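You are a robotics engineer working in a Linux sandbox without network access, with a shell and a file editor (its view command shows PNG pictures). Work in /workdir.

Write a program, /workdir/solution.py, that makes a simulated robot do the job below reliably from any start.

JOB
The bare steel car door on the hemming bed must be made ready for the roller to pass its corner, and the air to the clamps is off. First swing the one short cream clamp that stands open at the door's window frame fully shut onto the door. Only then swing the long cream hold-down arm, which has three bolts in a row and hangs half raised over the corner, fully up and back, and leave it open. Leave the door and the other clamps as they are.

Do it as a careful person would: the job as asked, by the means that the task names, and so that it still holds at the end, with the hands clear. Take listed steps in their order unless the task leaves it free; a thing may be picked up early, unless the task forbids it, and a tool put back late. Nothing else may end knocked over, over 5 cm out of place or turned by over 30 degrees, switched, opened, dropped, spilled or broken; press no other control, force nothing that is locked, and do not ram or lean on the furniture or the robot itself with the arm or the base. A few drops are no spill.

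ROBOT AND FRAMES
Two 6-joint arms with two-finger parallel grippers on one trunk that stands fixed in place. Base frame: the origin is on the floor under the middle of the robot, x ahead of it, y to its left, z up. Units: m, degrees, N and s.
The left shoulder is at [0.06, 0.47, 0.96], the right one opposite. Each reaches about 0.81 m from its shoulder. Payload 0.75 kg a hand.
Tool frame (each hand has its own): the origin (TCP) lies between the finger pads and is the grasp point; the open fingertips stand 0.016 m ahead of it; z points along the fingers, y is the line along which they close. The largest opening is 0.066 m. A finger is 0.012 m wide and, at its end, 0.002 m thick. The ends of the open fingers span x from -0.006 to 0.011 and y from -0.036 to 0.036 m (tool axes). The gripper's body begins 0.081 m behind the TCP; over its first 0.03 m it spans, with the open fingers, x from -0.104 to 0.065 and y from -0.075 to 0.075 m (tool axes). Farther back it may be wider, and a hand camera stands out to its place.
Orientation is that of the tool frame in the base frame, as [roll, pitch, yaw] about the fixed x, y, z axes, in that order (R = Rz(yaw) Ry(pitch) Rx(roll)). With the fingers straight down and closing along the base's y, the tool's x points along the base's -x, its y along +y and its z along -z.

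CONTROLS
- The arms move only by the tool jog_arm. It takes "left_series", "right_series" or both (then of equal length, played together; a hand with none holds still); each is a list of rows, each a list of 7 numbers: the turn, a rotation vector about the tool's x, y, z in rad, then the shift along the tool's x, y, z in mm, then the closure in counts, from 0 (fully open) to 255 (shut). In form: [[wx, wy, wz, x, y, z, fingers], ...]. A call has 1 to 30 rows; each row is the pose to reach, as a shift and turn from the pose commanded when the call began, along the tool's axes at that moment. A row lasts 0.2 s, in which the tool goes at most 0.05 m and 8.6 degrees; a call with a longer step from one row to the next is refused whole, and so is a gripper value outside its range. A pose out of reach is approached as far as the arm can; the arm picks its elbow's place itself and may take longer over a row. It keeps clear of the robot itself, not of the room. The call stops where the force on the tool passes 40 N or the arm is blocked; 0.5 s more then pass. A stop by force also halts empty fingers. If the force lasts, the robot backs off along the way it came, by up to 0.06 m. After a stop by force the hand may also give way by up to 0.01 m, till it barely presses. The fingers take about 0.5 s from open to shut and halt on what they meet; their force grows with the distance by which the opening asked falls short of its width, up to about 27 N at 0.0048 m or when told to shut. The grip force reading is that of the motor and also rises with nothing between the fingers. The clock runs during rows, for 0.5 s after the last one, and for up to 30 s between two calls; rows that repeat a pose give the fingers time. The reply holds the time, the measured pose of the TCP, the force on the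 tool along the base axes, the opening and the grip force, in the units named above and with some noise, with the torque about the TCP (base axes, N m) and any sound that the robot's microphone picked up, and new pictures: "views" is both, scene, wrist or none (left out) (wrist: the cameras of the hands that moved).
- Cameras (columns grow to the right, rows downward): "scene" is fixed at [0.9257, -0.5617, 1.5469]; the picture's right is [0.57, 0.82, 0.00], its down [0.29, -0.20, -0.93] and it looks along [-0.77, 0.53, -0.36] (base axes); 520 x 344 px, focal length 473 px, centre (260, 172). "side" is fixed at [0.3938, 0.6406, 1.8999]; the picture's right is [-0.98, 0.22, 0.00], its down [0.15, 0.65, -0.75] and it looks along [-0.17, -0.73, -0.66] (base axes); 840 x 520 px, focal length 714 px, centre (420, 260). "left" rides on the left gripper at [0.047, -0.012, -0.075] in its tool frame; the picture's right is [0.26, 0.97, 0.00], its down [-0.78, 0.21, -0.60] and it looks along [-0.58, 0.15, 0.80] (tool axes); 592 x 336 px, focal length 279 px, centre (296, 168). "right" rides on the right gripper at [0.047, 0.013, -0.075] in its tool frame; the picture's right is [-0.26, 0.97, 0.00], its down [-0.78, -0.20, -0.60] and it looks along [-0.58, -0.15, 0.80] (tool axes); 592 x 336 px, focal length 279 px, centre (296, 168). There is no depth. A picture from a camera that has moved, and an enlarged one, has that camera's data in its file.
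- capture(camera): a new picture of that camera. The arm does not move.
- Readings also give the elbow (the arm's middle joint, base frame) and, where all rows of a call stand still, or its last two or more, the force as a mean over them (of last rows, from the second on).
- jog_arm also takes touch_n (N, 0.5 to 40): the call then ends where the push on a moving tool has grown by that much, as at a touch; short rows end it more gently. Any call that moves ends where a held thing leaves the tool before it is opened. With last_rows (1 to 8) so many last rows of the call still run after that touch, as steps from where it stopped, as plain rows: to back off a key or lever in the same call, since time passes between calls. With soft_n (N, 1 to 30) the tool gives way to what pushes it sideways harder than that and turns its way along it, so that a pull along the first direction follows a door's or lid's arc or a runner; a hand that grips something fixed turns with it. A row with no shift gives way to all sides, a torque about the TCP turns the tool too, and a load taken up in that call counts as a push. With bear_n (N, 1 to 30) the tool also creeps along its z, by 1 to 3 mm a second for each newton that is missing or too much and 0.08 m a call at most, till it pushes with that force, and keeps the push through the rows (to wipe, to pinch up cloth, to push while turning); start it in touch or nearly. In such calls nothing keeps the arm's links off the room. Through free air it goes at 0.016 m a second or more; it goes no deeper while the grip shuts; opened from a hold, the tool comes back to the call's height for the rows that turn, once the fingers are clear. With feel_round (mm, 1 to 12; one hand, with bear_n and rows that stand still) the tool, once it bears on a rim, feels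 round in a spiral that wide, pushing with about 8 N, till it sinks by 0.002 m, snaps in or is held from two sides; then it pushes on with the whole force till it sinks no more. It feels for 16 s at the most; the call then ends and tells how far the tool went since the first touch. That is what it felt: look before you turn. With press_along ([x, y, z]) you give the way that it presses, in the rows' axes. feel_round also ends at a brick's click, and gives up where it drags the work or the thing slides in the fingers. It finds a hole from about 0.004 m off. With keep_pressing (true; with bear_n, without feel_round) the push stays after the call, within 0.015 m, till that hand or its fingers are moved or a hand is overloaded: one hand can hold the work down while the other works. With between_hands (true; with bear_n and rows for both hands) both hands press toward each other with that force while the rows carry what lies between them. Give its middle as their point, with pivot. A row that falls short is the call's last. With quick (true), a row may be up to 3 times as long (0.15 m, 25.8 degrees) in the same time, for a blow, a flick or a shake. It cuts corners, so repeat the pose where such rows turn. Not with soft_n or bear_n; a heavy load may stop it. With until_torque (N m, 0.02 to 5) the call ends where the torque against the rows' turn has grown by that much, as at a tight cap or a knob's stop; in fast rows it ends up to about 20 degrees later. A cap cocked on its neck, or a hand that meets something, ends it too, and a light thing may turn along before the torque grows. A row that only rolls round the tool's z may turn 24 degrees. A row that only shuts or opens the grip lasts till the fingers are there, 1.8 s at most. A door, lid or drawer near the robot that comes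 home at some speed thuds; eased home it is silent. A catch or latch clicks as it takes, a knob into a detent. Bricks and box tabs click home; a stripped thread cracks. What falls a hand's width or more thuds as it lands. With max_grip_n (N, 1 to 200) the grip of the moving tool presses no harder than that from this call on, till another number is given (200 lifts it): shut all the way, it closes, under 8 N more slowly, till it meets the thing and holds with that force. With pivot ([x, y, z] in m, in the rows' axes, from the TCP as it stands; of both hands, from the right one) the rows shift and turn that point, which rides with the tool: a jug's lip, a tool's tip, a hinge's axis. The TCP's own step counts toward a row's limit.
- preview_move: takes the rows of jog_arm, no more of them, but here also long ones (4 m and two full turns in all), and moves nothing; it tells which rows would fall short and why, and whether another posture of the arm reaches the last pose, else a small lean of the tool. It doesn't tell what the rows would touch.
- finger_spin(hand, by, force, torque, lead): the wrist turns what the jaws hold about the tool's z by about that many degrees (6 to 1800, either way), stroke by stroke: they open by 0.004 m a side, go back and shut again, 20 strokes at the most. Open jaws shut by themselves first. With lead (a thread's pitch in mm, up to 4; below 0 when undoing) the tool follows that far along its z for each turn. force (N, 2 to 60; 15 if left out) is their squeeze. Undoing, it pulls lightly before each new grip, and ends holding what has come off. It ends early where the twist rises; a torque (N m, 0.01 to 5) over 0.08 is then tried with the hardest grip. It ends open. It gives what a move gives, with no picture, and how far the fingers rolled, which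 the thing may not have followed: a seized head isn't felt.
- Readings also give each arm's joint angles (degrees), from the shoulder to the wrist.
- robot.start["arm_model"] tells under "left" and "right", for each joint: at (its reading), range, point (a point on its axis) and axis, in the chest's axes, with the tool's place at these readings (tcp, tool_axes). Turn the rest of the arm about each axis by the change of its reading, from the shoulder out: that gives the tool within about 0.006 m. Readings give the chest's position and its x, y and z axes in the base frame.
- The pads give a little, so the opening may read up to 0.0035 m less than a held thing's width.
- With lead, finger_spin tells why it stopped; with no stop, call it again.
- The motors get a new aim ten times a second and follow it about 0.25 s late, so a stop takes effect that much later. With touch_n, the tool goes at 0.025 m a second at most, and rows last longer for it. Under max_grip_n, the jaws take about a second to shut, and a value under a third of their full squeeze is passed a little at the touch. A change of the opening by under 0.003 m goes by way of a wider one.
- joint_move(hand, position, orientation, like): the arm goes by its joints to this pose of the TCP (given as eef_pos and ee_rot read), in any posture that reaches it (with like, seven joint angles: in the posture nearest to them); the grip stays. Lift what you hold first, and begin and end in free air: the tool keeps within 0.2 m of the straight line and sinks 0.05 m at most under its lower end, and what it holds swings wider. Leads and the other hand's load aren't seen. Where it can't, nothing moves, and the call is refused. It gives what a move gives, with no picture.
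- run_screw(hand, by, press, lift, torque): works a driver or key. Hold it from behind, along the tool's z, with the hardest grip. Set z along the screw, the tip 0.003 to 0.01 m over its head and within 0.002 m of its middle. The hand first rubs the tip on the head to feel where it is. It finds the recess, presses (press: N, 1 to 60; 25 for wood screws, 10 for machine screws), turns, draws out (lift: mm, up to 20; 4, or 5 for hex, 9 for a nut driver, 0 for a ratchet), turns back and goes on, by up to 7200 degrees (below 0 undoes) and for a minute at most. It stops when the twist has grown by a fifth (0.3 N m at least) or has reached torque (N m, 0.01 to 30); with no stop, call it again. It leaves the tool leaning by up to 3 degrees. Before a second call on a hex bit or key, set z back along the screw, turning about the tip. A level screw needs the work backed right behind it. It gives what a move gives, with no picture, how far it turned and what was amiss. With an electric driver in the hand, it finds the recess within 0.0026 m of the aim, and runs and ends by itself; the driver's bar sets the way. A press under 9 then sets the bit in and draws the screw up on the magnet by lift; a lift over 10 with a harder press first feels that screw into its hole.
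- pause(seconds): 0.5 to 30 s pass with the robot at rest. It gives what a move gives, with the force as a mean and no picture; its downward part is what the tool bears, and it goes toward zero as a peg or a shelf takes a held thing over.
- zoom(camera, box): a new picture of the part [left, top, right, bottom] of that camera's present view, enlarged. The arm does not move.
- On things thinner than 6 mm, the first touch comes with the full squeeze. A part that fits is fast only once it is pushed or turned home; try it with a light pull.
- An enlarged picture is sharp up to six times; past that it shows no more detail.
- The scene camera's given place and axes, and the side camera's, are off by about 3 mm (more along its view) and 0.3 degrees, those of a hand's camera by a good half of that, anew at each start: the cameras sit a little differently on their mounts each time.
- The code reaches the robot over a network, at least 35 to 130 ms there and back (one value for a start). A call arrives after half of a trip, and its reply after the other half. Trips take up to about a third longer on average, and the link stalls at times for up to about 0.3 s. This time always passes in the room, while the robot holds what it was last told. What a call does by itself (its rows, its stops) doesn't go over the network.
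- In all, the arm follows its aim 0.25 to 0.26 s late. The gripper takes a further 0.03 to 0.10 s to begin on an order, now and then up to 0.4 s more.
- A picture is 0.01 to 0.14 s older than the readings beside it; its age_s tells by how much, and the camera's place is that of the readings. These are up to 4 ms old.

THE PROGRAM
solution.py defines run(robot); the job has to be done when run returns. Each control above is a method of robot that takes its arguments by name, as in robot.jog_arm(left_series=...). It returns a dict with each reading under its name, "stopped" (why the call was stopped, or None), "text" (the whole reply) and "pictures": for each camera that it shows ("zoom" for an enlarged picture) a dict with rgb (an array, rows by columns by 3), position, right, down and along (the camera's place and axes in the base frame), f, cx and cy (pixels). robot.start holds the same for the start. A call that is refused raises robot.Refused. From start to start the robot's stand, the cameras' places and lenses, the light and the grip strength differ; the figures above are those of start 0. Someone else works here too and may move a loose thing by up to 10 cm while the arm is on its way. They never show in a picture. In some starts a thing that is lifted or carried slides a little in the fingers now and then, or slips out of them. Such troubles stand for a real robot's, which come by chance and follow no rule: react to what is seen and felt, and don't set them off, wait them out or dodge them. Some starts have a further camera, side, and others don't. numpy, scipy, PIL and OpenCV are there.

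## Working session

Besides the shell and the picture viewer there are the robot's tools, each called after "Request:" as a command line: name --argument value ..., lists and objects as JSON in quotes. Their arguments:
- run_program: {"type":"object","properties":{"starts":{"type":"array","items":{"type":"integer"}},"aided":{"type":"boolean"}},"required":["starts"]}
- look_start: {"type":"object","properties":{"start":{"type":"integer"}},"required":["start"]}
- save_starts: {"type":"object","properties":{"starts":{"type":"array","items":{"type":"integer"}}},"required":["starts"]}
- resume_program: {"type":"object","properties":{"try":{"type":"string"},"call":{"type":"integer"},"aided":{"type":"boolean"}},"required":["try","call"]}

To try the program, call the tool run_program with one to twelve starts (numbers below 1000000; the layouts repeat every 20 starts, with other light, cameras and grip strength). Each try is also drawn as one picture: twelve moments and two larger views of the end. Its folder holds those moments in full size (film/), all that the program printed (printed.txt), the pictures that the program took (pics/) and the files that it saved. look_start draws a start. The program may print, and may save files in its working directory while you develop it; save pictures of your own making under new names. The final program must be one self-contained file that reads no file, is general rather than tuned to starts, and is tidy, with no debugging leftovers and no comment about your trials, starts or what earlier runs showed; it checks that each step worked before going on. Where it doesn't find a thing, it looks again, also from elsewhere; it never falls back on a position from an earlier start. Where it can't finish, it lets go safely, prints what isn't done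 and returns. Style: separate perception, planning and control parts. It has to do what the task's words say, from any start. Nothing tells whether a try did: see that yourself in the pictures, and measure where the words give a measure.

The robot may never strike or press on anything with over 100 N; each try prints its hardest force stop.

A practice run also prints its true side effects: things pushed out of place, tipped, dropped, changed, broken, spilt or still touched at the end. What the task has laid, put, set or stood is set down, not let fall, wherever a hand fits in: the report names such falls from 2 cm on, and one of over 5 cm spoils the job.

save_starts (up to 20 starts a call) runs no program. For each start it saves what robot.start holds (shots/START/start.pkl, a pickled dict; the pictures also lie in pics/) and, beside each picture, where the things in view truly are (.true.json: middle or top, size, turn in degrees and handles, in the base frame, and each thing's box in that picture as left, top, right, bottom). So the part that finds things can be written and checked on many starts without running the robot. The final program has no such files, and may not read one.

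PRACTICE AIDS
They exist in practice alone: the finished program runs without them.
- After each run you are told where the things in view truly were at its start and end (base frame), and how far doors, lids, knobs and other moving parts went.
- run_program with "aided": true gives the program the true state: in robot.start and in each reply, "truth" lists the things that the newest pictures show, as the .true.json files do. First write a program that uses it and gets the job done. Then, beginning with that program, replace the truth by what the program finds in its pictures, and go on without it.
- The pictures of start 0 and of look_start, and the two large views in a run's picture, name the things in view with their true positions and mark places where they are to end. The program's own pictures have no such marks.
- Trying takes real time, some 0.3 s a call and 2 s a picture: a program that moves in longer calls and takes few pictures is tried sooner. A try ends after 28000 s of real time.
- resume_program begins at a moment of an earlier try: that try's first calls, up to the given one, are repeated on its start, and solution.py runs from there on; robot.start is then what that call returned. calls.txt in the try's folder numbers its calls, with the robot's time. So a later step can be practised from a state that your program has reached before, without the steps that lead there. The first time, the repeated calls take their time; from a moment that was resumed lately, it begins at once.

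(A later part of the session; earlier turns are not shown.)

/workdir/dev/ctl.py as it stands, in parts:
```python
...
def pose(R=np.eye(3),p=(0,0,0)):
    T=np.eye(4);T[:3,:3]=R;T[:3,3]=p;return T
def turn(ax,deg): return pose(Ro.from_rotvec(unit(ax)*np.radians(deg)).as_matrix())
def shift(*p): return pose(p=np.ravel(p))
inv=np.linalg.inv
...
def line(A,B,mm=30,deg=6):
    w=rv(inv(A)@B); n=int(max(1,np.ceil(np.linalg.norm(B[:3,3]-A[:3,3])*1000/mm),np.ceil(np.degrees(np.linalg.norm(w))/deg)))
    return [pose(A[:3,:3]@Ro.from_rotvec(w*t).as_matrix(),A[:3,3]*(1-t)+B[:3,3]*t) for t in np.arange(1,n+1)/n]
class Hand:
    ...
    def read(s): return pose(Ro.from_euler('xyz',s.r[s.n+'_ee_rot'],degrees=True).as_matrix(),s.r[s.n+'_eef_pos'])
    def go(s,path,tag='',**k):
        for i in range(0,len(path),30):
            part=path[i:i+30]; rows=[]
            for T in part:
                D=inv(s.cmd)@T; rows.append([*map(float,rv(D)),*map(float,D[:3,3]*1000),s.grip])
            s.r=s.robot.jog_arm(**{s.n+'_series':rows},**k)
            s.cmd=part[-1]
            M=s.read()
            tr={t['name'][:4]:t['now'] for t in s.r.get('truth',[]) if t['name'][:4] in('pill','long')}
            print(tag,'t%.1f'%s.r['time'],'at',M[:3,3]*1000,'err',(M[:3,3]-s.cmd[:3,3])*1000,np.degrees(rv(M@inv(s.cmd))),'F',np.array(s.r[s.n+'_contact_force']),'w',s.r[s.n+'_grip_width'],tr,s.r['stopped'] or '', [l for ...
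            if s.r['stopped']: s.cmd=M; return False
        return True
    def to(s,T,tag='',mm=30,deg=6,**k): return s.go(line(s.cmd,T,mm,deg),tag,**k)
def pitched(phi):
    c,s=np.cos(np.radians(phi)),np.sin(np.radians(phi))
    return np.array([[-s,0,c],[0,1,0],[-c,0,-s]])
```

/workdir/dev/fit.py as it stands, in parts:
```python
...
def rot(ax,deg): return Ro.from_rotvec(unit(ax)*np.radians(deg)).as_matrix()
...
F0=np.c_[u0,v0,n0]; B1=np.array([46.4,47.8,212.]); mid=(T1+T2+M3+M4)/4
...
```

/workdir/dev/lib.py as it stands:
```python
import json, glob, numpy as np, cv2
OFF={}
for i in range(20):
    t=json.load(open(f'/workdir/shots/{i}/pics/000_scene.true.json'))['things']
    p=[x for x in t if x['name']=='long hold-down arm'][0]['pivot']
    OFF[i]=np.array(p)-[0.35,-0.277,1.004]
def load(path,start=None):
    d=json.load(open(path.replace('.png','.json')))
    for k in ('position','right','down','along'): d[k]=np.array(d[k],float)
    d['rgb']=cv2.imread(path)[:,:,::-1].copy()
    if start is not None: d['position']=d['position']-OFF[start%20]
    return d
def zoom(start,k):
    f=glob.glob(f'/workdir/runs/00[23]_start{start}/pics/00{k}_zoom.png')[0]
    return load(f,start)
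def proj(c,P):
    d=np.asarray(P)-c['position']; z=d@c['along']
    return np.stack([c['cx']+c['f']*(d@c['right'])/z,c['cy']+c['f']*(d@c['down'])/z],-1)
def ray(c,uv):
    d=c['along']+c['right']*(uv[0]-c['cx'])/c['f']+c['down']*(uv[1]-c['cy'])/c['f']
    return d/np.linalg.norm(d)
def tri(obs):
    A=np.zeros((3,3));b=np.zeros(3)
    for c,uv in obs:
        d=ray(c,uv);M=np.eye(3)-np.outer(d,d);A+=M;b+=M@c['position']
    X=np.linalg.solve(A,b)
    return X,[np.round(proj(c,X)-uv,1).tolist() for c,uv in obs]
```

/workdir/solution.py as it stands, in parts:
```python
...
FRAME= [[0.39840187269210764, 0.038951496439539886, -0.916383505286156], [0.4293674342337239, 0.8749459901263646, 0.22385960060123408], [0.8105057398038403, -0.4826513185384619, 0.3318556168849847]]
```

Request:
run_program --starts '[6]' --aided true

```text
start 6: the program ran to its end; ended at 38 s after 31 calls; force stops 0; side effects: none; picture: runs/004_start6/film.png
truly, at the start (base frame, m): pillar clamp middle [0.334, 0.064, 1.01], turned to 100.0 degrees (shut 0.0, open 100.0); long hold-down arm middle [0.396, -0.248, 1.138], turned to 56.0 degrees (shut 0.0, open 95.0); roof edge clamp middle [0.496, 0.322, 0.979], turned to -0.2 degrees (shut 0.0, open 100.0); left guide roller middle [0.09, 0.75, 0.982], turned to 0.0 degrees (shut 0.0, open 360.0); left guide roller middle [0.03, 0.744, 0.974], turned to 0.0 degrees (shut 0.0, open 360.0); frame clamp middle [0.699, 0.56, 0.988], turned to -0.2 degrees (shut 0.0, open 100.0)
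truly, at the end (base frame, m): pillar clamp middle [0.385, 0.05, 0.978], turned to 0.1 degrees (shut 0.0, open 100.0); long hold-down arm middle [0.396, -0.247, 1.138], turned to 55.6 degrees (shut 0.0, open 95.0); roof edge clamp middle [0.496, 0.322, 0.979], turned to -0.1 degrees (shut 0.0, open 100.0)
truly, parts that move: pillar clamp turns from 0 (shut) to 100 (open) degrees: 100 at the start, 0.1 to 100 on the way, 0.1 at the end; long hold-down arm turns from 0 (shut) to 95 (open) degrees: 56 at the start, 55.6 to 56 on the way, 55.6 at the end; roof edge clamp turns from 0 (shut) to 100 (open) degrees: -0.2 at the start, -0.2 to -0.1 on the way, -0.1 at the end; left guide roller turns from 0 (shut) to 360 (open) degrees: 0 at the start, 0 to 0 on the way, 0 at the end; left guide roller turns from 0 (shut) to 360 (open) degrees: 0 at the start, 0 to 0 on the way, 0 at the end; frame clamp turns from 0 (shut) to 100 (open) degrees: -0.2 at the start, -0.2 to -0.2 on the way, -0.2 at the end
, -120.0]"]
a25.0 t19.1 at [ 393.9   44.2 1039.1] err [-5.4 -2.3  1.1] [ 0.1 -0.3 -0.3] F [-12.8  15.2  -3.6] w 0.0 {'pill': 28.9, 'long': 55.8}  ["left joints allow a turn about the tool's z of: [220.0, -130.0]"]
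a12.5 t20.7 at [ 404.9   41.3 1026.4] err [-4.1 -2.7  2.1] [ 0.2 -0.4 -0.6] F [-13.6  16.1  -4.6] w 0.0 {'pill': 15.4, 'long': 55.7}  ["left joints allow a turn about the tool's z of: [210.0, -130.0]"]
a0.0 t22.4 at [ 413.2   39.4 1011.8] err [-2.4 -2.9  2.9] [-0.1 -0.3 -0.5] F [-13.3  16.9  -3.5] w 0.0 {'pill': 1.5, 'long': 55.7}  ["left joints allow a turn about the tool's z of: [210.0, -130.0]"]
a-12.5 t24.0 at [ 414.8   38.9 1009.9] err [-4.  -2.5 17.4] [-0.9 -1.4 -0.3] F [-13.4  14.5   8.3] w 0.0 {'pill': 0.1, 'long': 55.6}  ["left joints allow a turn about the tool's z of: [210.0, -130.0]"]
end [54.8, 30.6, 0.0, 57.4, -12.4, 76.7, 41.3]
up t26.1 at [ 418.3   42.2 1048.4] err [-0.5  0.8 -4.1] [ 0.7 -0.2  0.2] F [-15.7  23.2 -11.8] w 0.0 {'pill': 0.1, 'long': 55.6}  ["left joints allow a turn about the tool's z of: [210.0, -130.0]"]
check t27.5 at [ 312.4   66.6 1058. ] err [  4.1  -3.4 -14. ] [1.7 0.2 0.1] F [  9.8 -19.    6. ] w 0.0659 {'pill': 0.1, 'long': 55.6}  ["left joints allow a turn about the tool's z of: [220.0, -120.0]"]
check [62.9, 17.4, 0.0, 68.3, -11.8, 86.0, 48.2]
away t30.0 at [ 310.3  316.1 1150.7] err [ 2.  -3.9 -1.3] [0.4 0.  0.1] F [ 8.8 -6.8  7.4] w 0.0659 {'pill': 0.1, 'long': 55.6}  ["left joints allow a turn about the tool's z of: [190.0, -150.0]"]
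r0 t31.8 at [ 190.5 -373.5 1230.6] err [ 0.5  3.5 -3.4] [-0.9  0.2 -0. ] F [  1.1   0.6 -10.2] w 0.0661 {'pill': 0.1, 'long': 55.6}  ["right joints allow a turn about the tool's z of: [120.0, -220.0]"]
r0 [64.7, -37.0, 0.0, 90.9, -24.8, 113.6, 51.9]
r1 t33.5 at [ 207.3 -259.  1211.6] err [-2.7 -2.  -2.4] [-1.  -0.   0.1] F [ -1.   -8.7 -11.5] w 0.0661 {'pill': 0.1, 'long': 55.6}  ["right joints allow a turn about the tool's z of: [100.0, -240.0]"]
r1 [77.5, -21.5, 0.0, 87.1, -30.6, 105.7, 66.3]
r2 t35.8 at [ 307.5 -213.  1227.9] err [-3.6  0.6  0.5] [0.3 0.3 0.1] F [-0.5  2.9  6.7] w 0.0661 {'pill': 0.1, 'long': 55.6}  ["right joints allow a turn about the tool's z of: [120.0, -230.0]"]
r2 [77.9, -9.4, 0.0, 93.8, -70.5, 93.3, 54.6]
r3 t37.5 at [ 353.1 -225.7 1212.7] err [-3.8 -0.9  1.9] [-0.2 -0.3  0.1] F [-1.3  2.8  7.5] w 0.0661 {'pill': 0.1, 'long': 55.6}  ["right joints allow a turn about the tool's z of: [120.0, -230.0]"]
r3 [69.2, -9.4, 0.0, 97.0, -70.6, 84.2, 54.5]
```

```bash
cd /workdir; cut -c1-170 runs/004_start6/printed.txt | sed 's/\["[lr].*//' | head -20; ls runs/004_start6/pics | grep png | tr '\n' ' '; python3 -c "
import pickle,cv2,numpy as np
L=pickle.load(open('runs/004_start6/log.pkl','rb'))
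ims=[]
for t,h,T,j,p in L:
    a=p['rgb'][:,:,::-1].copy(); cv2.putText(a,t,(5,25),0,.8,(0,255,0),2); ims.append(a)
ims=ims[1:]
cv2.imwrite('/tmp/a.png',np.vstack([np.hstack(ims[i:i+3]) for i in (0,3,6)]))"
```

```text
over t3.2 at [ 244.8   89.3 1134.1] err [-0.5  3.  -2.9] [ 0.9  0.2 -0. ] F [-3.5 14.6 -9.7] w 0.0661 {'pill': 100.0, 'long': 56.0}  
over [74.1, 4.6, 0.0, 73.7, -21.4, 89.4, 57.1]
look t4.6 at [ 245.4   83.7 1051.4] err [ 0.1 -2.6 -5.6] [ 1.2 -0.  -0.2] F [  2.7 -11.    6.2] w 0.0661 {'pill': 100.0, 'long': 56.0}  
look [74.3, 4.7, 0.0, 89.3, -22.5, 75.0, 63.1]
pre t5.7 at [ 274.3   77.2 1046.5] err [-0.9 -1.4 -3.4] [ 0.8  0.3 -0. ] F [ 0.9 -7.2  5.6] w 0.0661 {'pill': 100.0, 'long': 56.0}  
pre [74.1, 4.7, 0.0, 93.5, -32.4, 66.8, 68.4]
shut t7.4 at [ 275.8   77.  1046.6] err [ 0.6 -1.6 -3.3] [ 0.8 -0.2 -0. ] F [ 1.4 -5.6  4.8] w 0.0 {'pill': 100.0, 'long': 56.0}  
shutf [74.1, 4.7, 0.0, 93.7, -33.0, 66.6, 68.6]
touch t9.5 at [ 305.6   72.8 1053. ] err [-2.   2.6 -2.8] [ 0.7 -0.1  0.1] F [-6.4 13.8 -5.8] w 0.0 {'pill': 100.0, 'long': 56.0}  
a87.5 t11.1 at [ 315.1   65.8 1057.6] err [-8.3 -0.3 -4. ] [ 0.7  0.6 -0.4] F [-13.2  19.   -7.7] w 0.0 {'pill': 94.6, 'long': 56.0}  
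a75.0 t12.7 at [ 332.1   61.1 1061.2] err [-7.8 -0.7 -2.7] [ 0.6  0.1 -0.2] F [-13.2  18.   -6.4] w 0.0 {'pill': 80.9, 'long': 55.9}  
a62.5 t14.3 at [ 350.5   56.3 1061.1] err [-6.1 -1.2 -1.4] [ 0.3 -0.1 -0.4] F [-13.1  17.3  -6. ] w 0.0 {'pill': 66.6, 'long': 55.9}  
a50.0 t15.9 at [ 367.1   51.8 1056.9] err [-5.4 -1.6 -0.6] [ 0.6  0.1 -0.4] F [-13.7  18.3  -6.3] w 0.0 {'pill': 53.7, 'long': 55.9}  
a37.5 t17.5 at [ 381.4   47.6 1049.5] err [-5.5 -2.1  0.3] [ 0.5  0.  -0.6] F [-14.1  17.6  -7.1] w 0.0 {'pill': 41.2, 'long': 55.8}  
a25.0 t19.1 at [ 393.9   44.2 1039.1] err [-5.4 -2.3  1.1] [ 0.1 -0.3 -0.3] F [-12.8  15.2  -3.6] w 0.0 {'pill': 28.9, 'long': 55.8}  
a12.5 t20.7 at [ 404.9   41.3 1026.4] err [-4.1 -2.7  2.1] [ 0.2 -0.4 -0.6] F [-13.6  16.1  -4.6] w 0.0 {'pill': 15.4, 'long': 55.7}  
a0.0 t22.4 at [ 413.2   39.4 1011.8] err [-2.4 -2.9  2.9] [-0.1 -0.3 -0.5] F [-13.3  16.9  -3.5] w 0.0 {'pill': 1.5, 'long': 55.7}  
a-12.5 t24.0 at [ 414.8   38.9 1009.9] err [-4.  -2.5 17.4] [-0.9 -1.4 -0.3] F [-13.4  14.5   8.3] w 0.0 {'pill': 0.1, 'long': 55.6}  
end [54.8, 30.6, 0.0, 57.4, -12.4, 76.7, 41.3]
up t26.1 at [ 418.3   42.2 1048.4] err [-0.5  0.8 -4.1] [ 0.7 -0.2  0.2] F [-15.7  23.2 -11.8] w 0.0 {'pill': 0.1, 'long': 55.6}  
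000_left.png 000_right.png 000_scene.png 000_side.png 002_left.png 004_left.png 007_left.png 009_left.png 010_scene.png 011_scene.png 012_scene.png 013_scene.png 014_scene.png 015_scene.png 016_scene.png 017_scene.png 018_scene.png 019_scene.png 020_left.png 021_scene.png 023_left.png 027_right.png 029_right.png 031_right.png 034_right.png 
```

View /tmp/a.png

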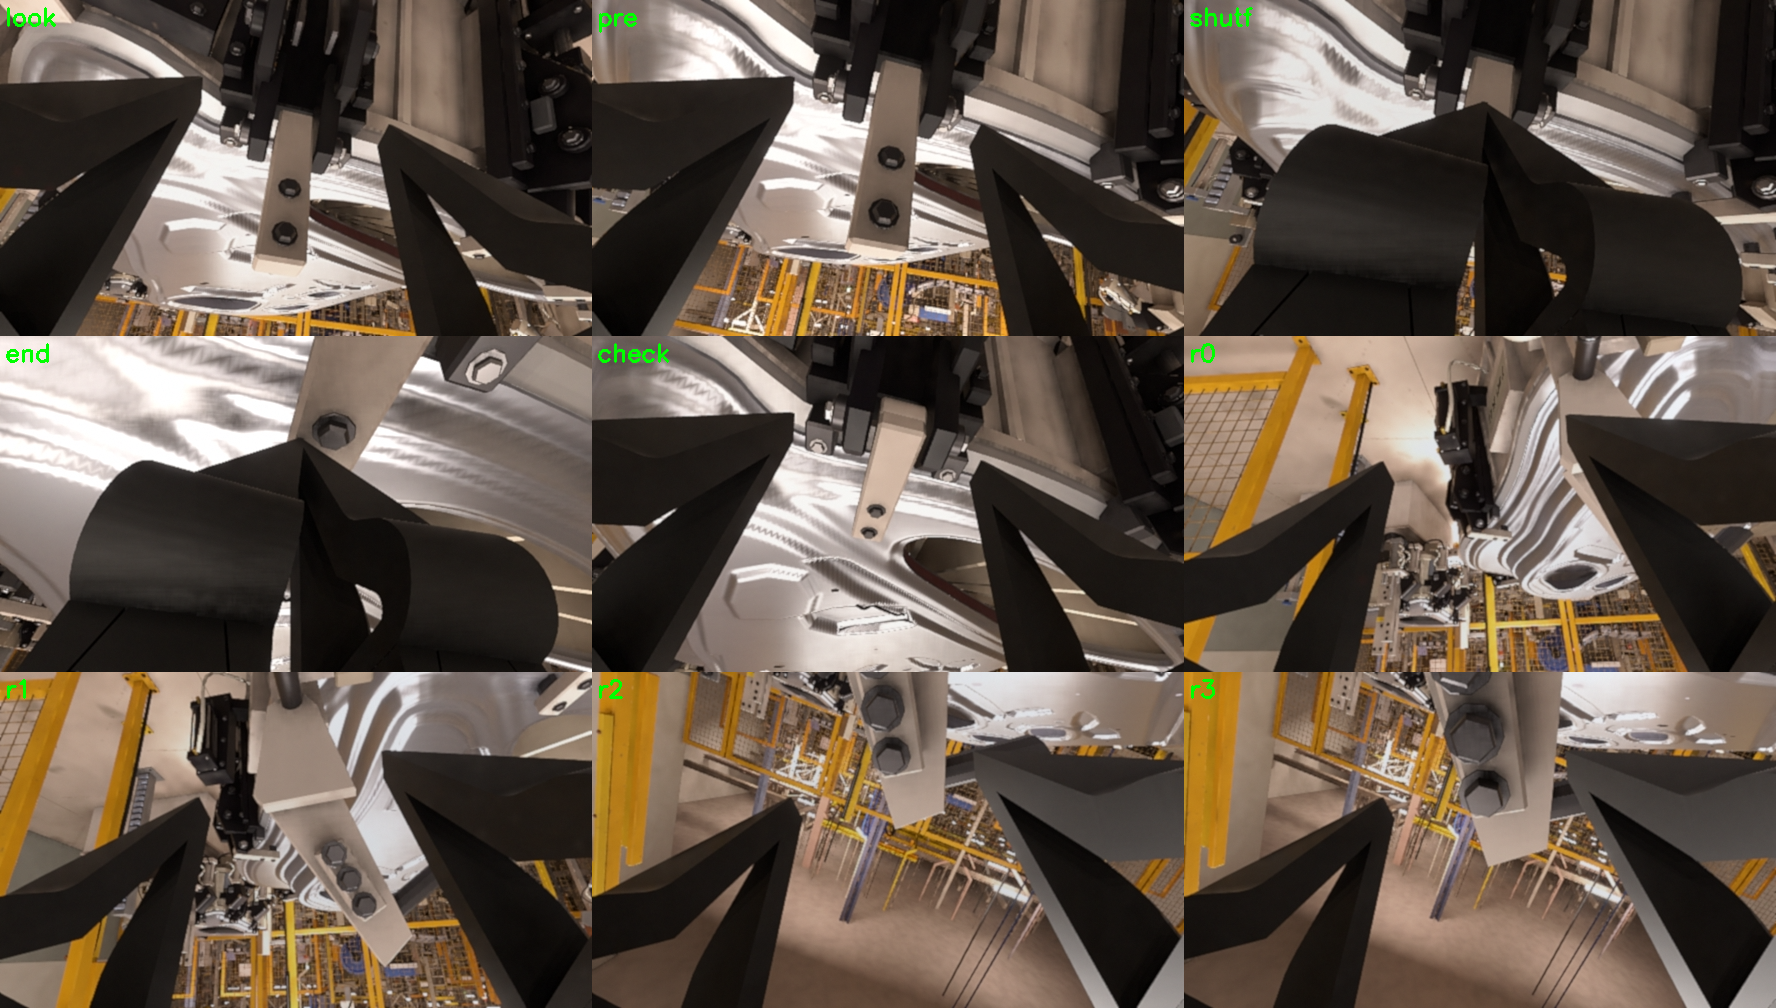

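View /workdir/runs/004_start6/film.png

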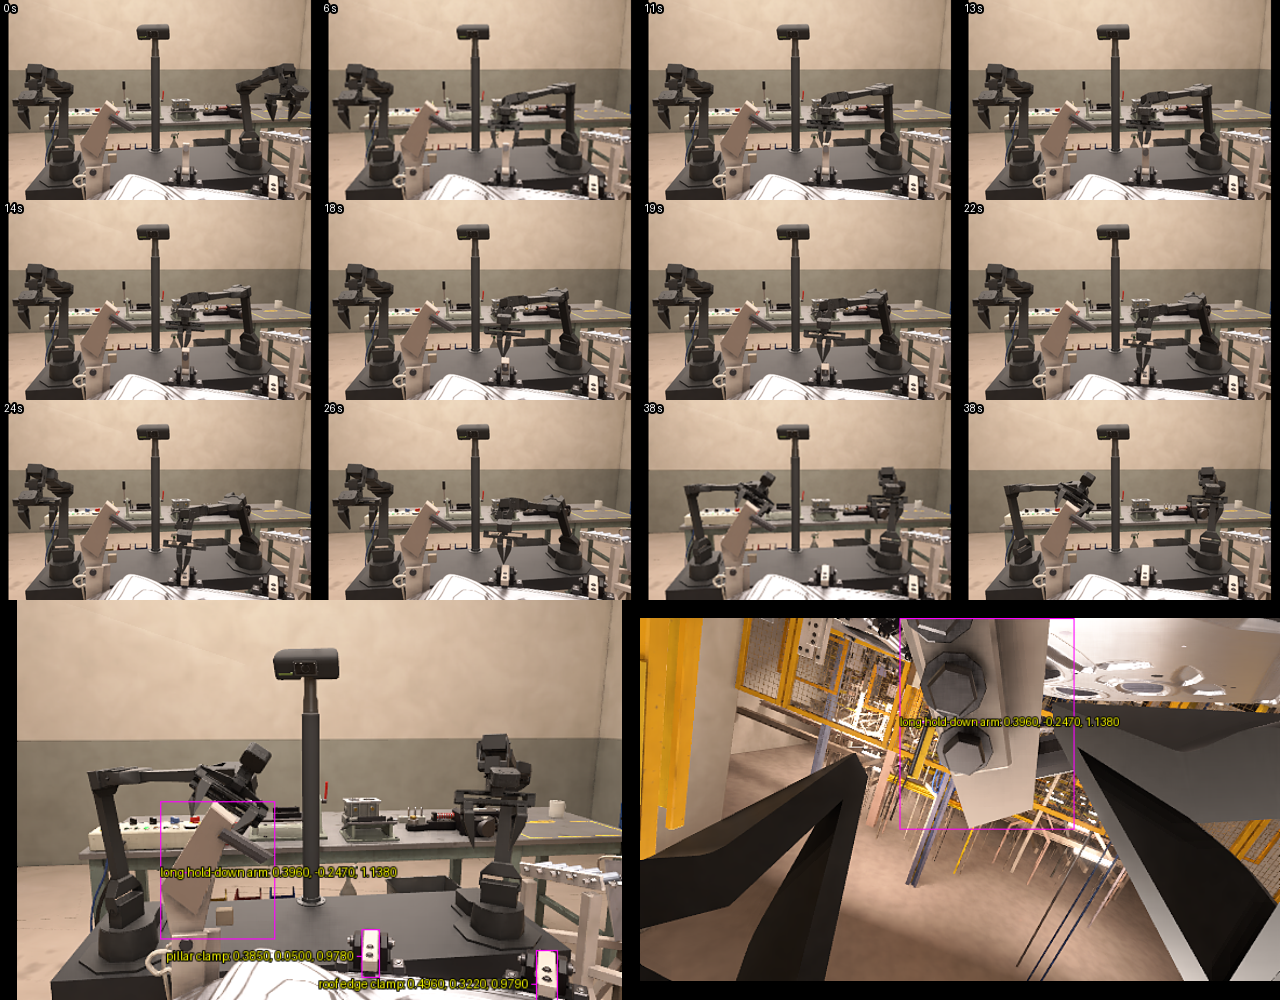

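```bash
cd /workdir; FR=$(grep ^FRAME solution.py); sed -i "s/'chest','truth'/'chest','truth','left j','right j'/" dev/ctl.py; cat dev/ctl.py > solution.py; echo "$FR" >> solution.py; cat >> solution.py <<'E'
def run(robot):
    P={t['name']:t for t in robot.start['truth']}
    A=shift(P['long hold-down arm']['pivot'])
    R=Hand(robot,'right')
    log=[]
    def snap(h,tag):
        r=robot.capture(camera=h.n); log.append((tag,h.n,h.read(),h.r[h.n+'_joint angles'],r['pictures'][h.n])); print(tag,h.r[h.n+'_joint angles'])
    u,v,n=F=np.array(FRAME).T
    o=np.array([73.4,43.5,203.4])/1000
    G=A@pose(np.c_[-u,v,-n],o+u*-0.02+v*0.0034+n*0.024)
    if np.linalg.det(G[:3,:3])<0: G[:3,1]*=-1
    R.to(A@pose(pitched(65),(-0.16,-0.1,0.23)),'r0')
    R.to(A@pose(pitched(65),(-0.15,0.03,0.20)),'r1');snap(R,'r1')
    R.to(G@shift(0,0,-0.07)@turn([0,1,0],25),'r2');snap(R,'r2')
    R.to(G@shift(0,0,-0.04),'r3',mm=10)
    R.to(G,'g',mm=8);snap(R,'g')
    R.grip=255; R.go([G]*3,'shut',max_grip_n=15); snap(R,'shut')
    a=0
    while a<45:
        ok=R.go([A@turn([1,0,0],b)@inv(A)@G for b in np.arange(a+1.5,a+7.6,1.5)],f'a{56+a+7.5}',views='scene'); a+=7.5
        if not ok: break
    snap(R,'end')
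    R.to(A@turn([1,0,0],39)@inv(A)@G,'relax',views='scene')
    R.grip=0; R.go([R.cmd]*3,'open',views='scene'); snap(R,'open')
    R.to(R.cmd@shift(0,0,-0.06),'back',mm=10,views='scene');snap(R,'back')
    R.to(A@pose(pitched(65),(-0.15,-0.05,0.20)),'chk',views='scene');snap(R,'chk')
    r=robot.pause(seconds=30)
    pickle.dump(log,open('log.pkl','wb'))
E
```

```text
(no output)
```

Request:
run_program --starts '[1]' --aided true

```text
start 1: the program ran to its end; ended at 59 s after 25 calls; force stops 0; side effects: none; picture: runs/005_start1/film.png
truly, at the start (base frame, m): pillar clamp middle [0.384, 0.114, 1.01], turned to 100.0 degrees (shut 0.0, open 100.0); long hold-down arm middle [0.446, -0.198, 1.138], turned to 56.0 degrees (shut 0.0, open 95.0); roof edge clamp middle [0.546, 0.372, 0.979], turned to -0.2 degrees (shut 0.0, open 100.0); left guide roller middle [0.08, 0.794, 0.974], turned to 0.0 degrees (shut 0.0, open 360.0); right guide roller middle [0.12, -0.83, 0.987], turned to -0.0 degrees (shut 0.0, open 360.0)
truly, at the end (base frame, m): pillar clamp middle [0.384, 0.114, 1.01], turned to 100.0 degrees (shut 0.0, open 100.0); long hold-down arm middle [0.446, -0.289, 1.126], turned to 95.0 degrees (shut 0.0, open 95.0); roof edge clamp middle [0.546, 0.372, 0.979], turned to -0.1 degrees (shut 0.0, open 100.0); left guide roller middle [0.08, 0.794, 0.974], turned to 0.0 degrees (shut 0.0, open 360.0)
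truly, parts that move: pillar clamp turns from 0 (shut) to 100 (open) degrees: 100 at the start, 100 to 100 on the way, 100 at the end; long hold-down arm turns from 0 (shut) to 95 (open) degrees: 56 at the start, 55 to 95 on the way, 95 at the end; roof edge clamp turns from 0 (shut) to 100 (open) degrees: -0.2 at the start, -0.2 to -0.1 on the way, -0.1 at the end; left guide roller turns from 0 (shut) to 360 (open) degrees: 0 at the start, 0 to 0 on the way, 0 at the end; right guide roller turns from 0 (shut) to 360 (open) degrees: -0 at the start, -0 to -0 on the way, -0 at the end; hinge side clamp turns from 0 (shut) to 100 (open) degrees: 0.2 at the start, 0.2 to 0.2 on the way, 0.2 at the end
.8  -6.7 -14.3] w 0.0659 {'pill': 100.0, 'long': 56.0}  []
r1 t3.4 at [ 248.1 -199.4 1200.3] err [-1.9 -2.4 -3.7] [-0.8 -0.   0.1] F [ -4.3 -12.7 -12.1] w 0.0659 {'pill': 100.0, 'long': 56.0}  []
r1 [69.1, -8.3, 0.0, 75.6, -24.1, 102.9, 61.3]
r2 t5.2 at [ 376.4 -167.2 1217.7] err [-3.   0.9 -3. ] [-0.4  0.2  0. ] F [-10.9 -18.7 -14.8] w 0.0659 {'pill': 100.0, 'long': 56.0}  []
r2 [64.1, 17.5, 0.0, 49.3, -53.3, 108.1, 34.8]
r3 t6.8 at [ 407.5 -165.5 1198.1] err [  0.6   9.3 -12.7] [-1.9  1.3 -0.1] F [ 7.6 18.6  6. ] w 0.0659 {'pill': 100.0, 'long': 56.0}  []
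g t8.4 at [ 441.4 -181.6 1196.8] err [-2.2  2.1 -0.7] [-0.5  0.1 -0.2] F [2.4 5.9 6.2] w 0.0659 {'pill': 100.0, 'long': 56.0}  []
g [59.3, 5.7, 0.0, 82.3, -69.3, 75.0, 51.0]
shut t11.6 at [ 442.8 -182.8 1195.9] err [-0.8  0.9 -1.6] [-0.8 -0.2 -0.2] F [-3.1 -4.7  0.9] w 0.0282 {'pill': 100.0, 'long': 55.0}  []
shut [59.1, 5.7, 0.0, 82.7, -69.7, 74.8, 51.2]
a63.5 t13.8 at [ 441.4 -188.8 1193.5] err [-2.2 20.6 -8. ] [-2.7 -0.3  2.5] F [13.9 30.7 12.2] w 0.0291 {'pill': 100.0, 'long': 55.7}  []
a71.0 t15.4 at [ 441.2 -217.  1197. ] err [-2.4 18.3 -5.1] [-1.9 -0.2  2.2] F [ 6.6 23.6 10.6] w 0.029 {'pill': 100.0, 'long': 64.0}  []
a78.5 t17.0 at [ 441.2 -250.  1196.6] err [-2.4 11.1 -2.7] [-1.3 -0.1  1.2] F [ 4.3 15.4 11. ] w 0.0284 {'pill': 100.0, 'long': 73.7}  []
a86.0 t18.5 at [ 441.7 -279.3 1191.5] err [-1.9  7.  -1.7] [-0.7  0.2  0.4] F [-0.4 11.1  8.1] w 0.0281 {'pill': 100.0, 'long': 82.4}  []
a93.5 t20.2 at [ 442.4 -308.6 1181.9] err [-1.2  1.9 -2. ] [-0.1  0.4 -0.2] F [-1.4  6.8  7.9] w 0.028 {'pill': 100.0, 'long': 91.6}  []
a101.0 t21.8 at [ 443.2 -320.9 1176.3] err [-0.4 12.3  4.9] [-0.5 -1.1  1.9] F [12.5 20.1 14.9] w 0.029 {'pill': 100.0, 'long': 95.0}  []
end [32.7, -23.1, 0.0, 114.5, -48.9, 32.8, 71.4]
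relax t22.9 at [ 441.9 -318.8 1176.8] err [-1.7 -3.6 -4.8] [ 0.7  0.5 -1. ] F [ -9.7 -12.5  -6.6] w 0.0282 {'pill': 100.0, 'long': 95.0}  []
open t24.2 at [ 441.4 -315.2 1179.4] err [-2.2 -0.  -2.2] [-0.1  0.2 -0.4] F [-7.4 -6.7 -7.6] w 0.0661 {'pill': 100.0, 'long': 95.0}  []
open [36.9, -21.0, 0.0, 111.3, -52.9, 41.4, 71.5]
back t26.1 at [ 392.1 -312.5 1201.2] err [ 3.5  4.8 -4.3] [-0.7  0.3 -0.1] F [10.8  7.   6.7] w 0.0661 {'pill': 100.0, 'long': 95.0}  []
back [45.4, -27.5, 0.0, 112.0, -53.6, 51.6, 71.4]
chk t28.3 at [ 248.  -276.7 1203.2] err [-2.   0.3 -0.8] [-0.4 -0.7  0. ] F [ -3.1  -8.6 -13.2] w 0.0661 {'pill': 100.0, 'long': 95.0}  []
chk [62.4, -21.6, 0.0, 87.5, -23.1, 100.8, 55.2]
```

```bash
cd /workdir; python3 -c "
import pickle,cv2,numpy as np
L=pickle.load(open('runs/005_start1/log.pkl','rb'))
ims=[]
for t,h,T,j,p in L:
    if t in('end','open'): continue
    a=p['rgb'][:,:,::-1].copy(); cv2.putText(a,t,(5,25),0,.8,(0,255,0),2); ims.append(a)
cv2.imwrite('/tmp/a.png',np.vstack([np.hstack(ims[i:i+3]) for i in (0,3)]))"
```

```text
(no output)
```

View /tmp/a.png

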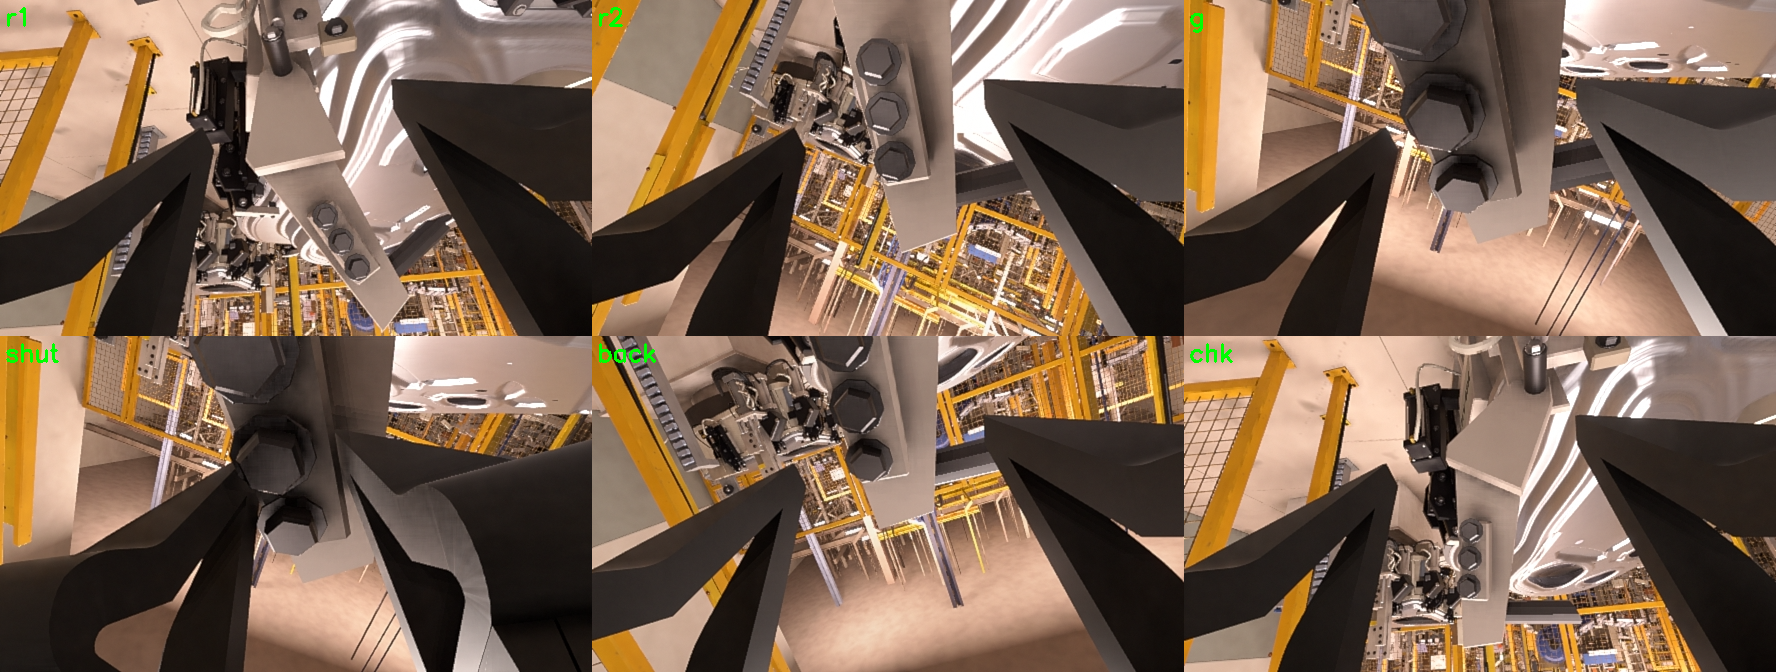

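Request:
save_starts --starts '[100,101,102,103,104,105,106,107,108,109,110,111,112,113,114,115,116,117,118,119]'

```text
shots/100: start.pkl, pics/000_scene.true.json, pics/000_right.true.json, pics/000_left.true.json, pics/000_side.true.json
shots/101: start.pkl, pics/000_scene.true.json, pics/000_right.true.json, pics/000_left.true.json, pics/000_side.true.json
shots/102: start.pkl, pics/000_scene.true.json, pics/000_right.true.json, pics/000_left.true.json, pics/000_side.true.json
shots/103: start.pkl, pics/000_scene.true.json, pics/000_right.true.json, pics/000_left.true.json, pics/000_side.true.json
shots/104: start.pkl, pics/000_scene.true.json, pics/000_right.true.json, pics/000_left.true.json, pics/000_side.true.json
shots/105: start.pkl, pics/000_scene.true.json, pics/000_right.true.json, pics/000_left.true.json, pics/000_side.true.json
shots/106: start.pkl, pics/000_scene.true.json, pics/000_right.true.json, pics/000_left.true.json, pics/000_side.true.json
shots/107: start.pkl, pics/000_scene.true.json, pics/000_right.true.json, pics/000_left.true.json, pics/000_side.true.json
shots/108: start.pkl, pics/000_scene.true.json, pics/000_right.true.json, pics/000_left.true.json, pics/000_side.true.json
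shots/109: start.pkl, pics/000_scene.true.json, pics/000_right.true.json, pics/000_left.true.json, pics/000_side.true.json
shots/110: start.pkl, pics/000_scene.true.json, pics/000_right.true.json, pics/000_left.true.json, pics/000_side.true.json
shots/111: start.pkl, pics/000_scene.true.json, pics/000_right.true.json, pics/000_left.true.json, pics/000_side.true.json
shots/112: start.pkl, pics/000_scene.true.json, pics/000_right.true.json, pics/000_left.true.json, pics/000_side.true.json
shots/113: start.pkl, pics/000_scene.true.json, pics/000_right.true.json, pics/000_left.true.json, pics/000_side.true.json
shots/114: start.pkl, pics/000_scene.true.json, pics/000_right.true.json, pics/000_left.true.json, pics/000_side.true.json
shots/115: start.pkl, pics/000_scene.true.json, pics/000_right.true.json, pics/000_left.true.json, pics/000_side.true.json
shots/116: start.pkl, pics/000_scene.true.json, pics/000_right.true.json, pics/000_left.true.json, pics/000_side.true.json
shots/117: start.pkl, pics/000_scene.true.json, pics/000_right.true.json, pics/000_left.true.json, pics/000_side.true.json
shots/118: start.pkl, pics/000_scene.true.json, pics/000_right.true.json, pics/000_left.true.json, pics/000_side.true.json
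shots/119: start.pkl, pics/000_scene.true.json, pics/000_right.true.json, pics/000_left.true.json, pics/000_side.true.json
```

```bash
cd /workdir; python3 -c "
import pickle,json,numpy as np
for i in range(100,120):
    s=pickle.load(open(f'shots/{i}/start.pkl','rb'));p=s['pictures']['scene']
    t=json.load(open(f'shots/{i}/pics/000_scene.true.json'))['things']
    print(i,p['position'],p['f'],p['rgb'].shape,s['pictures']['left']['f'],[(x['name'][:4],x['pivot'],x['now']) for x in t if x['name'][:4] in('pill','long')])
"
```

```text
100 [ 1.0367 -0.4165  1.5119] 439.6 (344, 520, 3) 278.7 [('pill', [0.347, 0.06, 0.972], 100.0), ('long', [0.35, -0.277, 1.004], 56.0)]
101 [ 1.3052 -0.7176  1.5607] 472.6 (344, 520, 3) 278.7 [('pill', [0.397, 0.11, 0.972], 100.0), ('long', [0.4, -0.227, 1.004], 56.0)]
102 [ 0.9517 -0.5819  1.41  ] 472.6 (344, 520, 3) 278.7 [('pill', [0.347, 0.11, 0.972], 100.0), ('long', [0.35, -0.227, 1.004], 56.0)]
103 [ 0.9644 -0.5278  1.516 ] 472.6 (344, 520, 3) 278.7 [('pill', [0.347, 0.06, 0.972], 100.0), ('long', [0.35, -0.277, 1.004], 56.0)]
104 [ 1.1752 -0.2561  1.3981] 425.3 (344, 520, 3) 278.7 [('pill', [0.397, 0.11, 0.972], 100.0), ('long', [0.4, -0.227, 1.004], 56.0)]
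105 [-0.2607 -0.6926  1.5968] 472.6 (344, 520, 3) 278.7 [('pill', [0.347, 0.11, 0.972], 100.0), ('long', [0.35, -0.227, 1.004], 56.0)]
106 [ 1.1307 -0.2375  1.425 ] 407.2 (344, 520, 3) 278.7 [('pill', [0.347, 0.06, 0.972], 100.0), ('long', [0.35, -0.277, 1.004], 56.0)]
107 [ 1.1657 -0.0806  1.5629] 422.7 (344, 520, 3) 278.7 [('pill', [0.397, 0.11, 0.972], 100.0), ('long', [0.4, -0.227, 1.004], 56.0)]
108 [ 1.4989 -0.1035  1.4964] 472.6 (344, 520, 3) 278.7 [('pill', [0.347, 0.11, 0.972], 100.0), ('long', [0.35, -0.227, 1.004], 56.0)]
109 [ 1.0001 -0.5301  1.5313] 472.6 (344, 520, 3) 278.7 [('pill', [0.397, 0.11, 0.972], 100.0), ('long', [0.4, -0.227, 1.004], 56.0)]
110 [ 1.0685 -0.2758  1.5758] 420.6 (344, 520, 3) 278.7 [('pill', [0.347, 0.11, 0.972], 100.0), ('long', [0.35, -0.227, 1.004], 56.0)]
111 [-0.5106 -0.8465  1.7536] 472.6 (344, 520, 3) 278.7 [('pill', [0.397, 0.11, 0.972], 100.0), ('long', [0.4, -0.227, 1.004], 56.0)]
112 [ 1.204  -0.7811  1.591 ] 472.6 (344, 520, 3) 278.7 [('pill', [0.347, 0.11, 0.972], 100.0), ('long', [0.35, -0.227, 1.004], 56.0)]
113 [-0.1596  0.7343  1.5573] 442.4 (344, 520, 3) 278.7 [('pill', [0.397, 0.11, 0.972], 100.0), ('long', [0.4, -0.227, 1.004], 56.0)]
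114 [ 1.1192 -0.2444  1.4563] 408.4 (344, 520, 3) 278.7 [('pill', [0.347, 0.11, 0.972], 100.0), ('long', [0.35, -0.227, 1.004], 56.0)]
115 [0.5947 0.8179 1.5574] 397.7 (344, 520, 3) 278.7 [('pill', [0.397, 0.11, 0.972], 100.0), ('long', [0.4, -0.227, 1.004], 56.0)]
116 [1.1483 0.0414 1.4577] 399.7 (344, 520, 3) 278.7 [('pill', [0.347, 0.11, 0.972], 100.0), ('long', [0.35, -0.227, 1.004], 56.0)]
117 [ 1.1041 -0.1819  1.5538] 409.5 (344, 520, 3) 278.7 [('pill', [0.347, 0.11, 0.972], 100.0), ('long', [0.35, -0.227, 1.004], 56.0)]
118 [ 1.4575 -0.3646  1.4452] 472.6 (344, 520, 3) 278.7 [('pill', [0.347, 0.11, 0.972], 100.0), ('long', [0.35, -0.227, 1.004], 56.0)]
119 [ 1.107  -0.208   1.5263] 410.1 (344, 520, 3) 278.7 [('pill', [0.347, 0.11, 0.972], 100.0), ('long', [0.35, -0.227, 1.004], 56.0)]
```

```bash
cd /workdir/dev; python3 -c "
from fit import *
p,_=pickle.load(open('arm.pkl','rb'))
F=F0@Ro.from_rotvec(np.array([p['ra'],p['rb'],p['rc']])/100).as_matrix()
W=rot([0,0,1],90).T@rot([1,0,0],-56)
np.set_printoptions(precision=2,suppress=True)
print('origin',W@[p['ox'],p['oy'],p['oz']],'rpy',Ro.from_matrix(W@F).as_euler('xyz',degrees=True), np.linalg.det(F)); print(W@F)
for i in(1,2,3,5,4): print(W@[p['kx0'],p[f'k{i}y'],p[f'k{i}z']])
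"
cat > part1.py <<'E'
"""Shut the open frame clamp on the hemming bed, then swing the long hold-down arm back.

Perception fits solid models of the clamps and of the hold-down arm to the edges in the
pictures. Planning lays tool paths round the hinges that were found. Control plays the
paths and checks every step by feel and by sight. Lengths are in m and angles in degrees,
except in the drawings of the parts, which are in mm.
"""
import itertools
from dataclasses import dataclass, replace

import cv2
import numpy as np
from numpy.linalg import inv, norm
from scipy.spatial.transform import Rotation

MM = 0.001
X, Y, Z = np.eye(3)


# ------------------------------------------------------------------------------ geometry

def frame(place=(0, 0, 0), axes=np.eye(3)):
    pose = np.eye(4)
    pose[:3, :3], pose[:3, 3] = axes, place
    return pose


def turn(axis, degrees):
    return frame(axes=Rotation.from_rotvec(axis * np.radians(degrees)).as_matrix())


def roll_pitch_yaw(angles):
    return Rotation.from_euler("xyz", angles, degrees=True).as_matrix()


def rotation_vector(pose):
    return Rotation.from_matrix(pose[:3, :3]).as_rotvec()


def apply(pose, points):
    return points @ pose[:3, :3].T + pose[:3, 3]


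def unit(vectors):
    return vectors / np.maximum(norm(vectors, axis=-1, keepdims=True), 1e-12)


def nudged(pose, shift, spin, centre):
    """The pose turned by a rotation vector (rad) about a point, and then shifted."""
    return frame(centre + shift, Rotation.from_rotvec(spin).as_matrix()) @ frame(-centre) @ pose


# ----------------------------------------------------------------- drawings of the parts

@dataclass(frozen=True)
class Prism:
    """A convex outline swept along a line. A smooth one shows only its silhouette."""
    outline: np.ndarray
    sweep: np.ndarray
    smooth: bool = False

    def placed(self, pose):
        return Prism(apply(pose, self.outline), pose[:3, :3] @ self.sweep, self.smooth)


def prism(outline, sweep, smooth=False):
    return Prism(np.array(outline, float) * MM, np.array(sweep, float) * MM, smooth)


def block(xs, ys, zs):
    corners = [(xs[i], ys[j], zs[0]) for i, j in ((0, 0), (1, 0), (1, 1), (0, 1))]
    return prism(corners, (0, 0, zs[1] - zs[0]))


def rod(start, end, radius, sides=10):
    sweep = np.subtract(end, start)
    across = np.linalg.svd([sweep])[2][1:]
    angles = np.arange(sides) * 2 * np.pi / sides
    return prism(start + radius * np.c_[np.cos(angles), np.sin(angles)] @ across, sweep, True)


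class Body:
    """Rigid prisms, with points every few mm along those edges that lie above a floor."""

    def __init__(self, prisms, floor=-np.inf, spacing=3 * MM):
        samples, planes = [], []
        for solid in prisms:
            near, count = solid.outline, len(solid.outline)
            far, after = near + solid.sweep, np.roll(near, -1, axis=0)
            cap = np.cross(near, after).sum(axis=0)
            normals = unit(np.vstack([np.cross(after - near, solid.sweep), cap, cap]))
            anchors = np.vstack([near, near[:1], far[:1]])
            middle = near.mean(axis=0) + solid.sweep / 2
            normals *= np.sign(((anchors - middle) * normals).sum(axis=1))[:, None]
            planes.append(np.c_[normals, (normals * anchors).sum(axis=1)])
            for i in range(count):
                j = (i + 1) % count
                for a, b, other in ((near[i], near[j], count), (far[i], far[j], count + 1),
                                    (near[j], far[j], j)):
                    steps = max(1, int(norm(b - a) / spacing))
                    samples += [np.r_[a + (b - a) * (k + 0.5) / steps, unit(b - a), normals[i],
                                      normals[other], solid.smooth] for k in range(steps)]
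        samples = np.array([s for s in samples if s[2] > floor])
        self.points, self.tangents = samples[:, :3], samples[:, 3:6]
        self.faces, self.smooth = samples[:, 6:12].reshape(-1, 2, 3), samples[:, 12] > 0
        self.planes = np.vstack(planes)
        self.first_plane = np.cumsum([0] + [len(p) for p in planes[:-1]])

    def edges_facing(self, eye):
        """The numbers of the edge points that face the eye, and which are on a silhouette."""
        facing = np.einsum("nkd,nd->nk", self.faces, eye - self.points) > 0
        silhouette = facing[:, 0] != facing[:, 1]
        shown = np.flatnonzero(silhouette | (facing[:, 0] & ~self.smooth))
        return shown, silhouette[shown]

    def hides(self, eye, points):
        """Which of the points lie behind this body, seen from the eye."""
        rays = points - eye
        slope = self.planes[:, :3] @ rays.T + 1e-12
        crossing = (self.planes[:, 3] - 0.3 * MM - self.planes[:, :3] @ eye)[:, None] / slope
        enter = np.maximum.reduceat(np.where(slope < 0, crossing, 0), self.first_plane)
        leave = np.minimum.reduceat(np.where(slope > 0, crossing, 1), self.first_plane)
        return (enter < np.minimum(leave, 1)).any(axis=0)


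@dataclass(frozen=True)
class Mechanism:
    """A lever on a hinge. In its frame y is the hinge, z is up and the shut lever lies
    along x. The mount is that frame on the bed."""
    name: str
    mount: np.ndarray
    stand: Body
    lever: Body
    travel: float
    middle: np.ndarray
    radius: float


def swung(angle):
    return turn(-Y, angle)


def mount(place, heading):
    return frame(np.array(place) * MM) @ turn(Z, heading)

E
cat > model.py <<'E'

def short_clamp(name, place, heading):
    section = [(-12, 0), (-10, -2), (10, -2), (12, 0), (12, 18), (10, 20), (-10, 20), (-12, 18)]
    lever = [prism([(-11, y, z) for y, z in section], (114.5, 0, 0), smooth=True),
             rod((0, -11.5, 0), (0, 11.5, 0), 14.5, sides=14),
             rod((89.5, 0, -2), (89.5, 0, -18), 10.5)]
    lever += [rod((x, 0, 20), (x, 0, 22.5), 6) for x in (59.5, 89.5)]
    cheek = [(25.5, -40), (25.5, 3.5), (10.5, 17), (-14.5, 14.5), (-30, -40)]
    stand = []
    for side in (-1, 1):
        stand += [prism([(x, 15.5 * side, z) for x, z in cheek], (0, 14 * side, 0)),
                  rod((0, 29.5 * side, 0), (0, 37.5 * side, 0), 10.2),
                  rod((0, 37.5 * side, 0), (0, 42 * side, 0), 5.9),
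                  block((35.5, 52.5), (41.5 * side, 60 * side), (-40, -18)),
                  rod((43.7, 51 * side, -18), (43.7, 51 * side, -16), 5.2)]
    return Mechanism(name, mount(place, heading), Body(stand, floor=-30 * MM), Body(lever),
                     travel=100, middle=np.array([10, 0, 25]) * MM, radius=0.09)


PLATE = frame(np.array([ORIGIN]) * MM, roll_pitch_yaw(RPY))


def hold_down_arm():
    plate = [prism([(71.5, -11, 0), (61, 30, 0), (-149, 49.5, 0), (-127.5, -26.5, 0)], (0, 0, -17.5)),
             block((-63, 11.5), (-9.5, 16), (0, 27.5)),
             rod((34.5, 31, -15), (27.5, 102, -14), 11.5)]
    plate += [rod((x, -0.5, 27.5), (x, -0.5, 31.5), 11.5) for x in (-2.5, -29.3, -56.1)]
    knee = KNEE
    lever = [solid.placed(PLATE) for solid in plate]
    lever += [prism([(x, -1.5, z) for x, z in knee], (0, -16, 0))]
    stand = [rod((0, -1.5, 0), (0, 43, 0), 11.7),
             block((45, 75.5), (33, 48), (2, 32)),
             rod((60.3, 48, 17), (60.3, 52, 17), 8.5),
             block((-25.5, 32.5), (-31.5, -20), (-70, 16)),
             rod((0, -31.5, 0), (0, -36, 0), 11.9),
             block((3, 51), (16, 32.5), (-70, 0))]
    return Mechanism("long hold-down arm", mount((0, 0, 0), 90), Body(stand, floor=-50 * MM),
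                     Body(lever), travel=95, middle=np.array([20, -40, 110]) * MM, radius=0.18)
E
```

```text
origin [192.95 -73.4   77.68] rpy [-90.    -5.58 -23.6 ] 1.0
[[ 0.91  0.09  0.4 ]
 [-0.4  -0.04  0.92]
 [ 0.1  -1.   -0.  ]]
[124.19  -1.6   21.89]
[81.22 -1.6  95.07]
[65.22 -1.6  94.65]
[-18.05  -1.6   19.07]
[  7.49  -1.6  -20.4 ]
```

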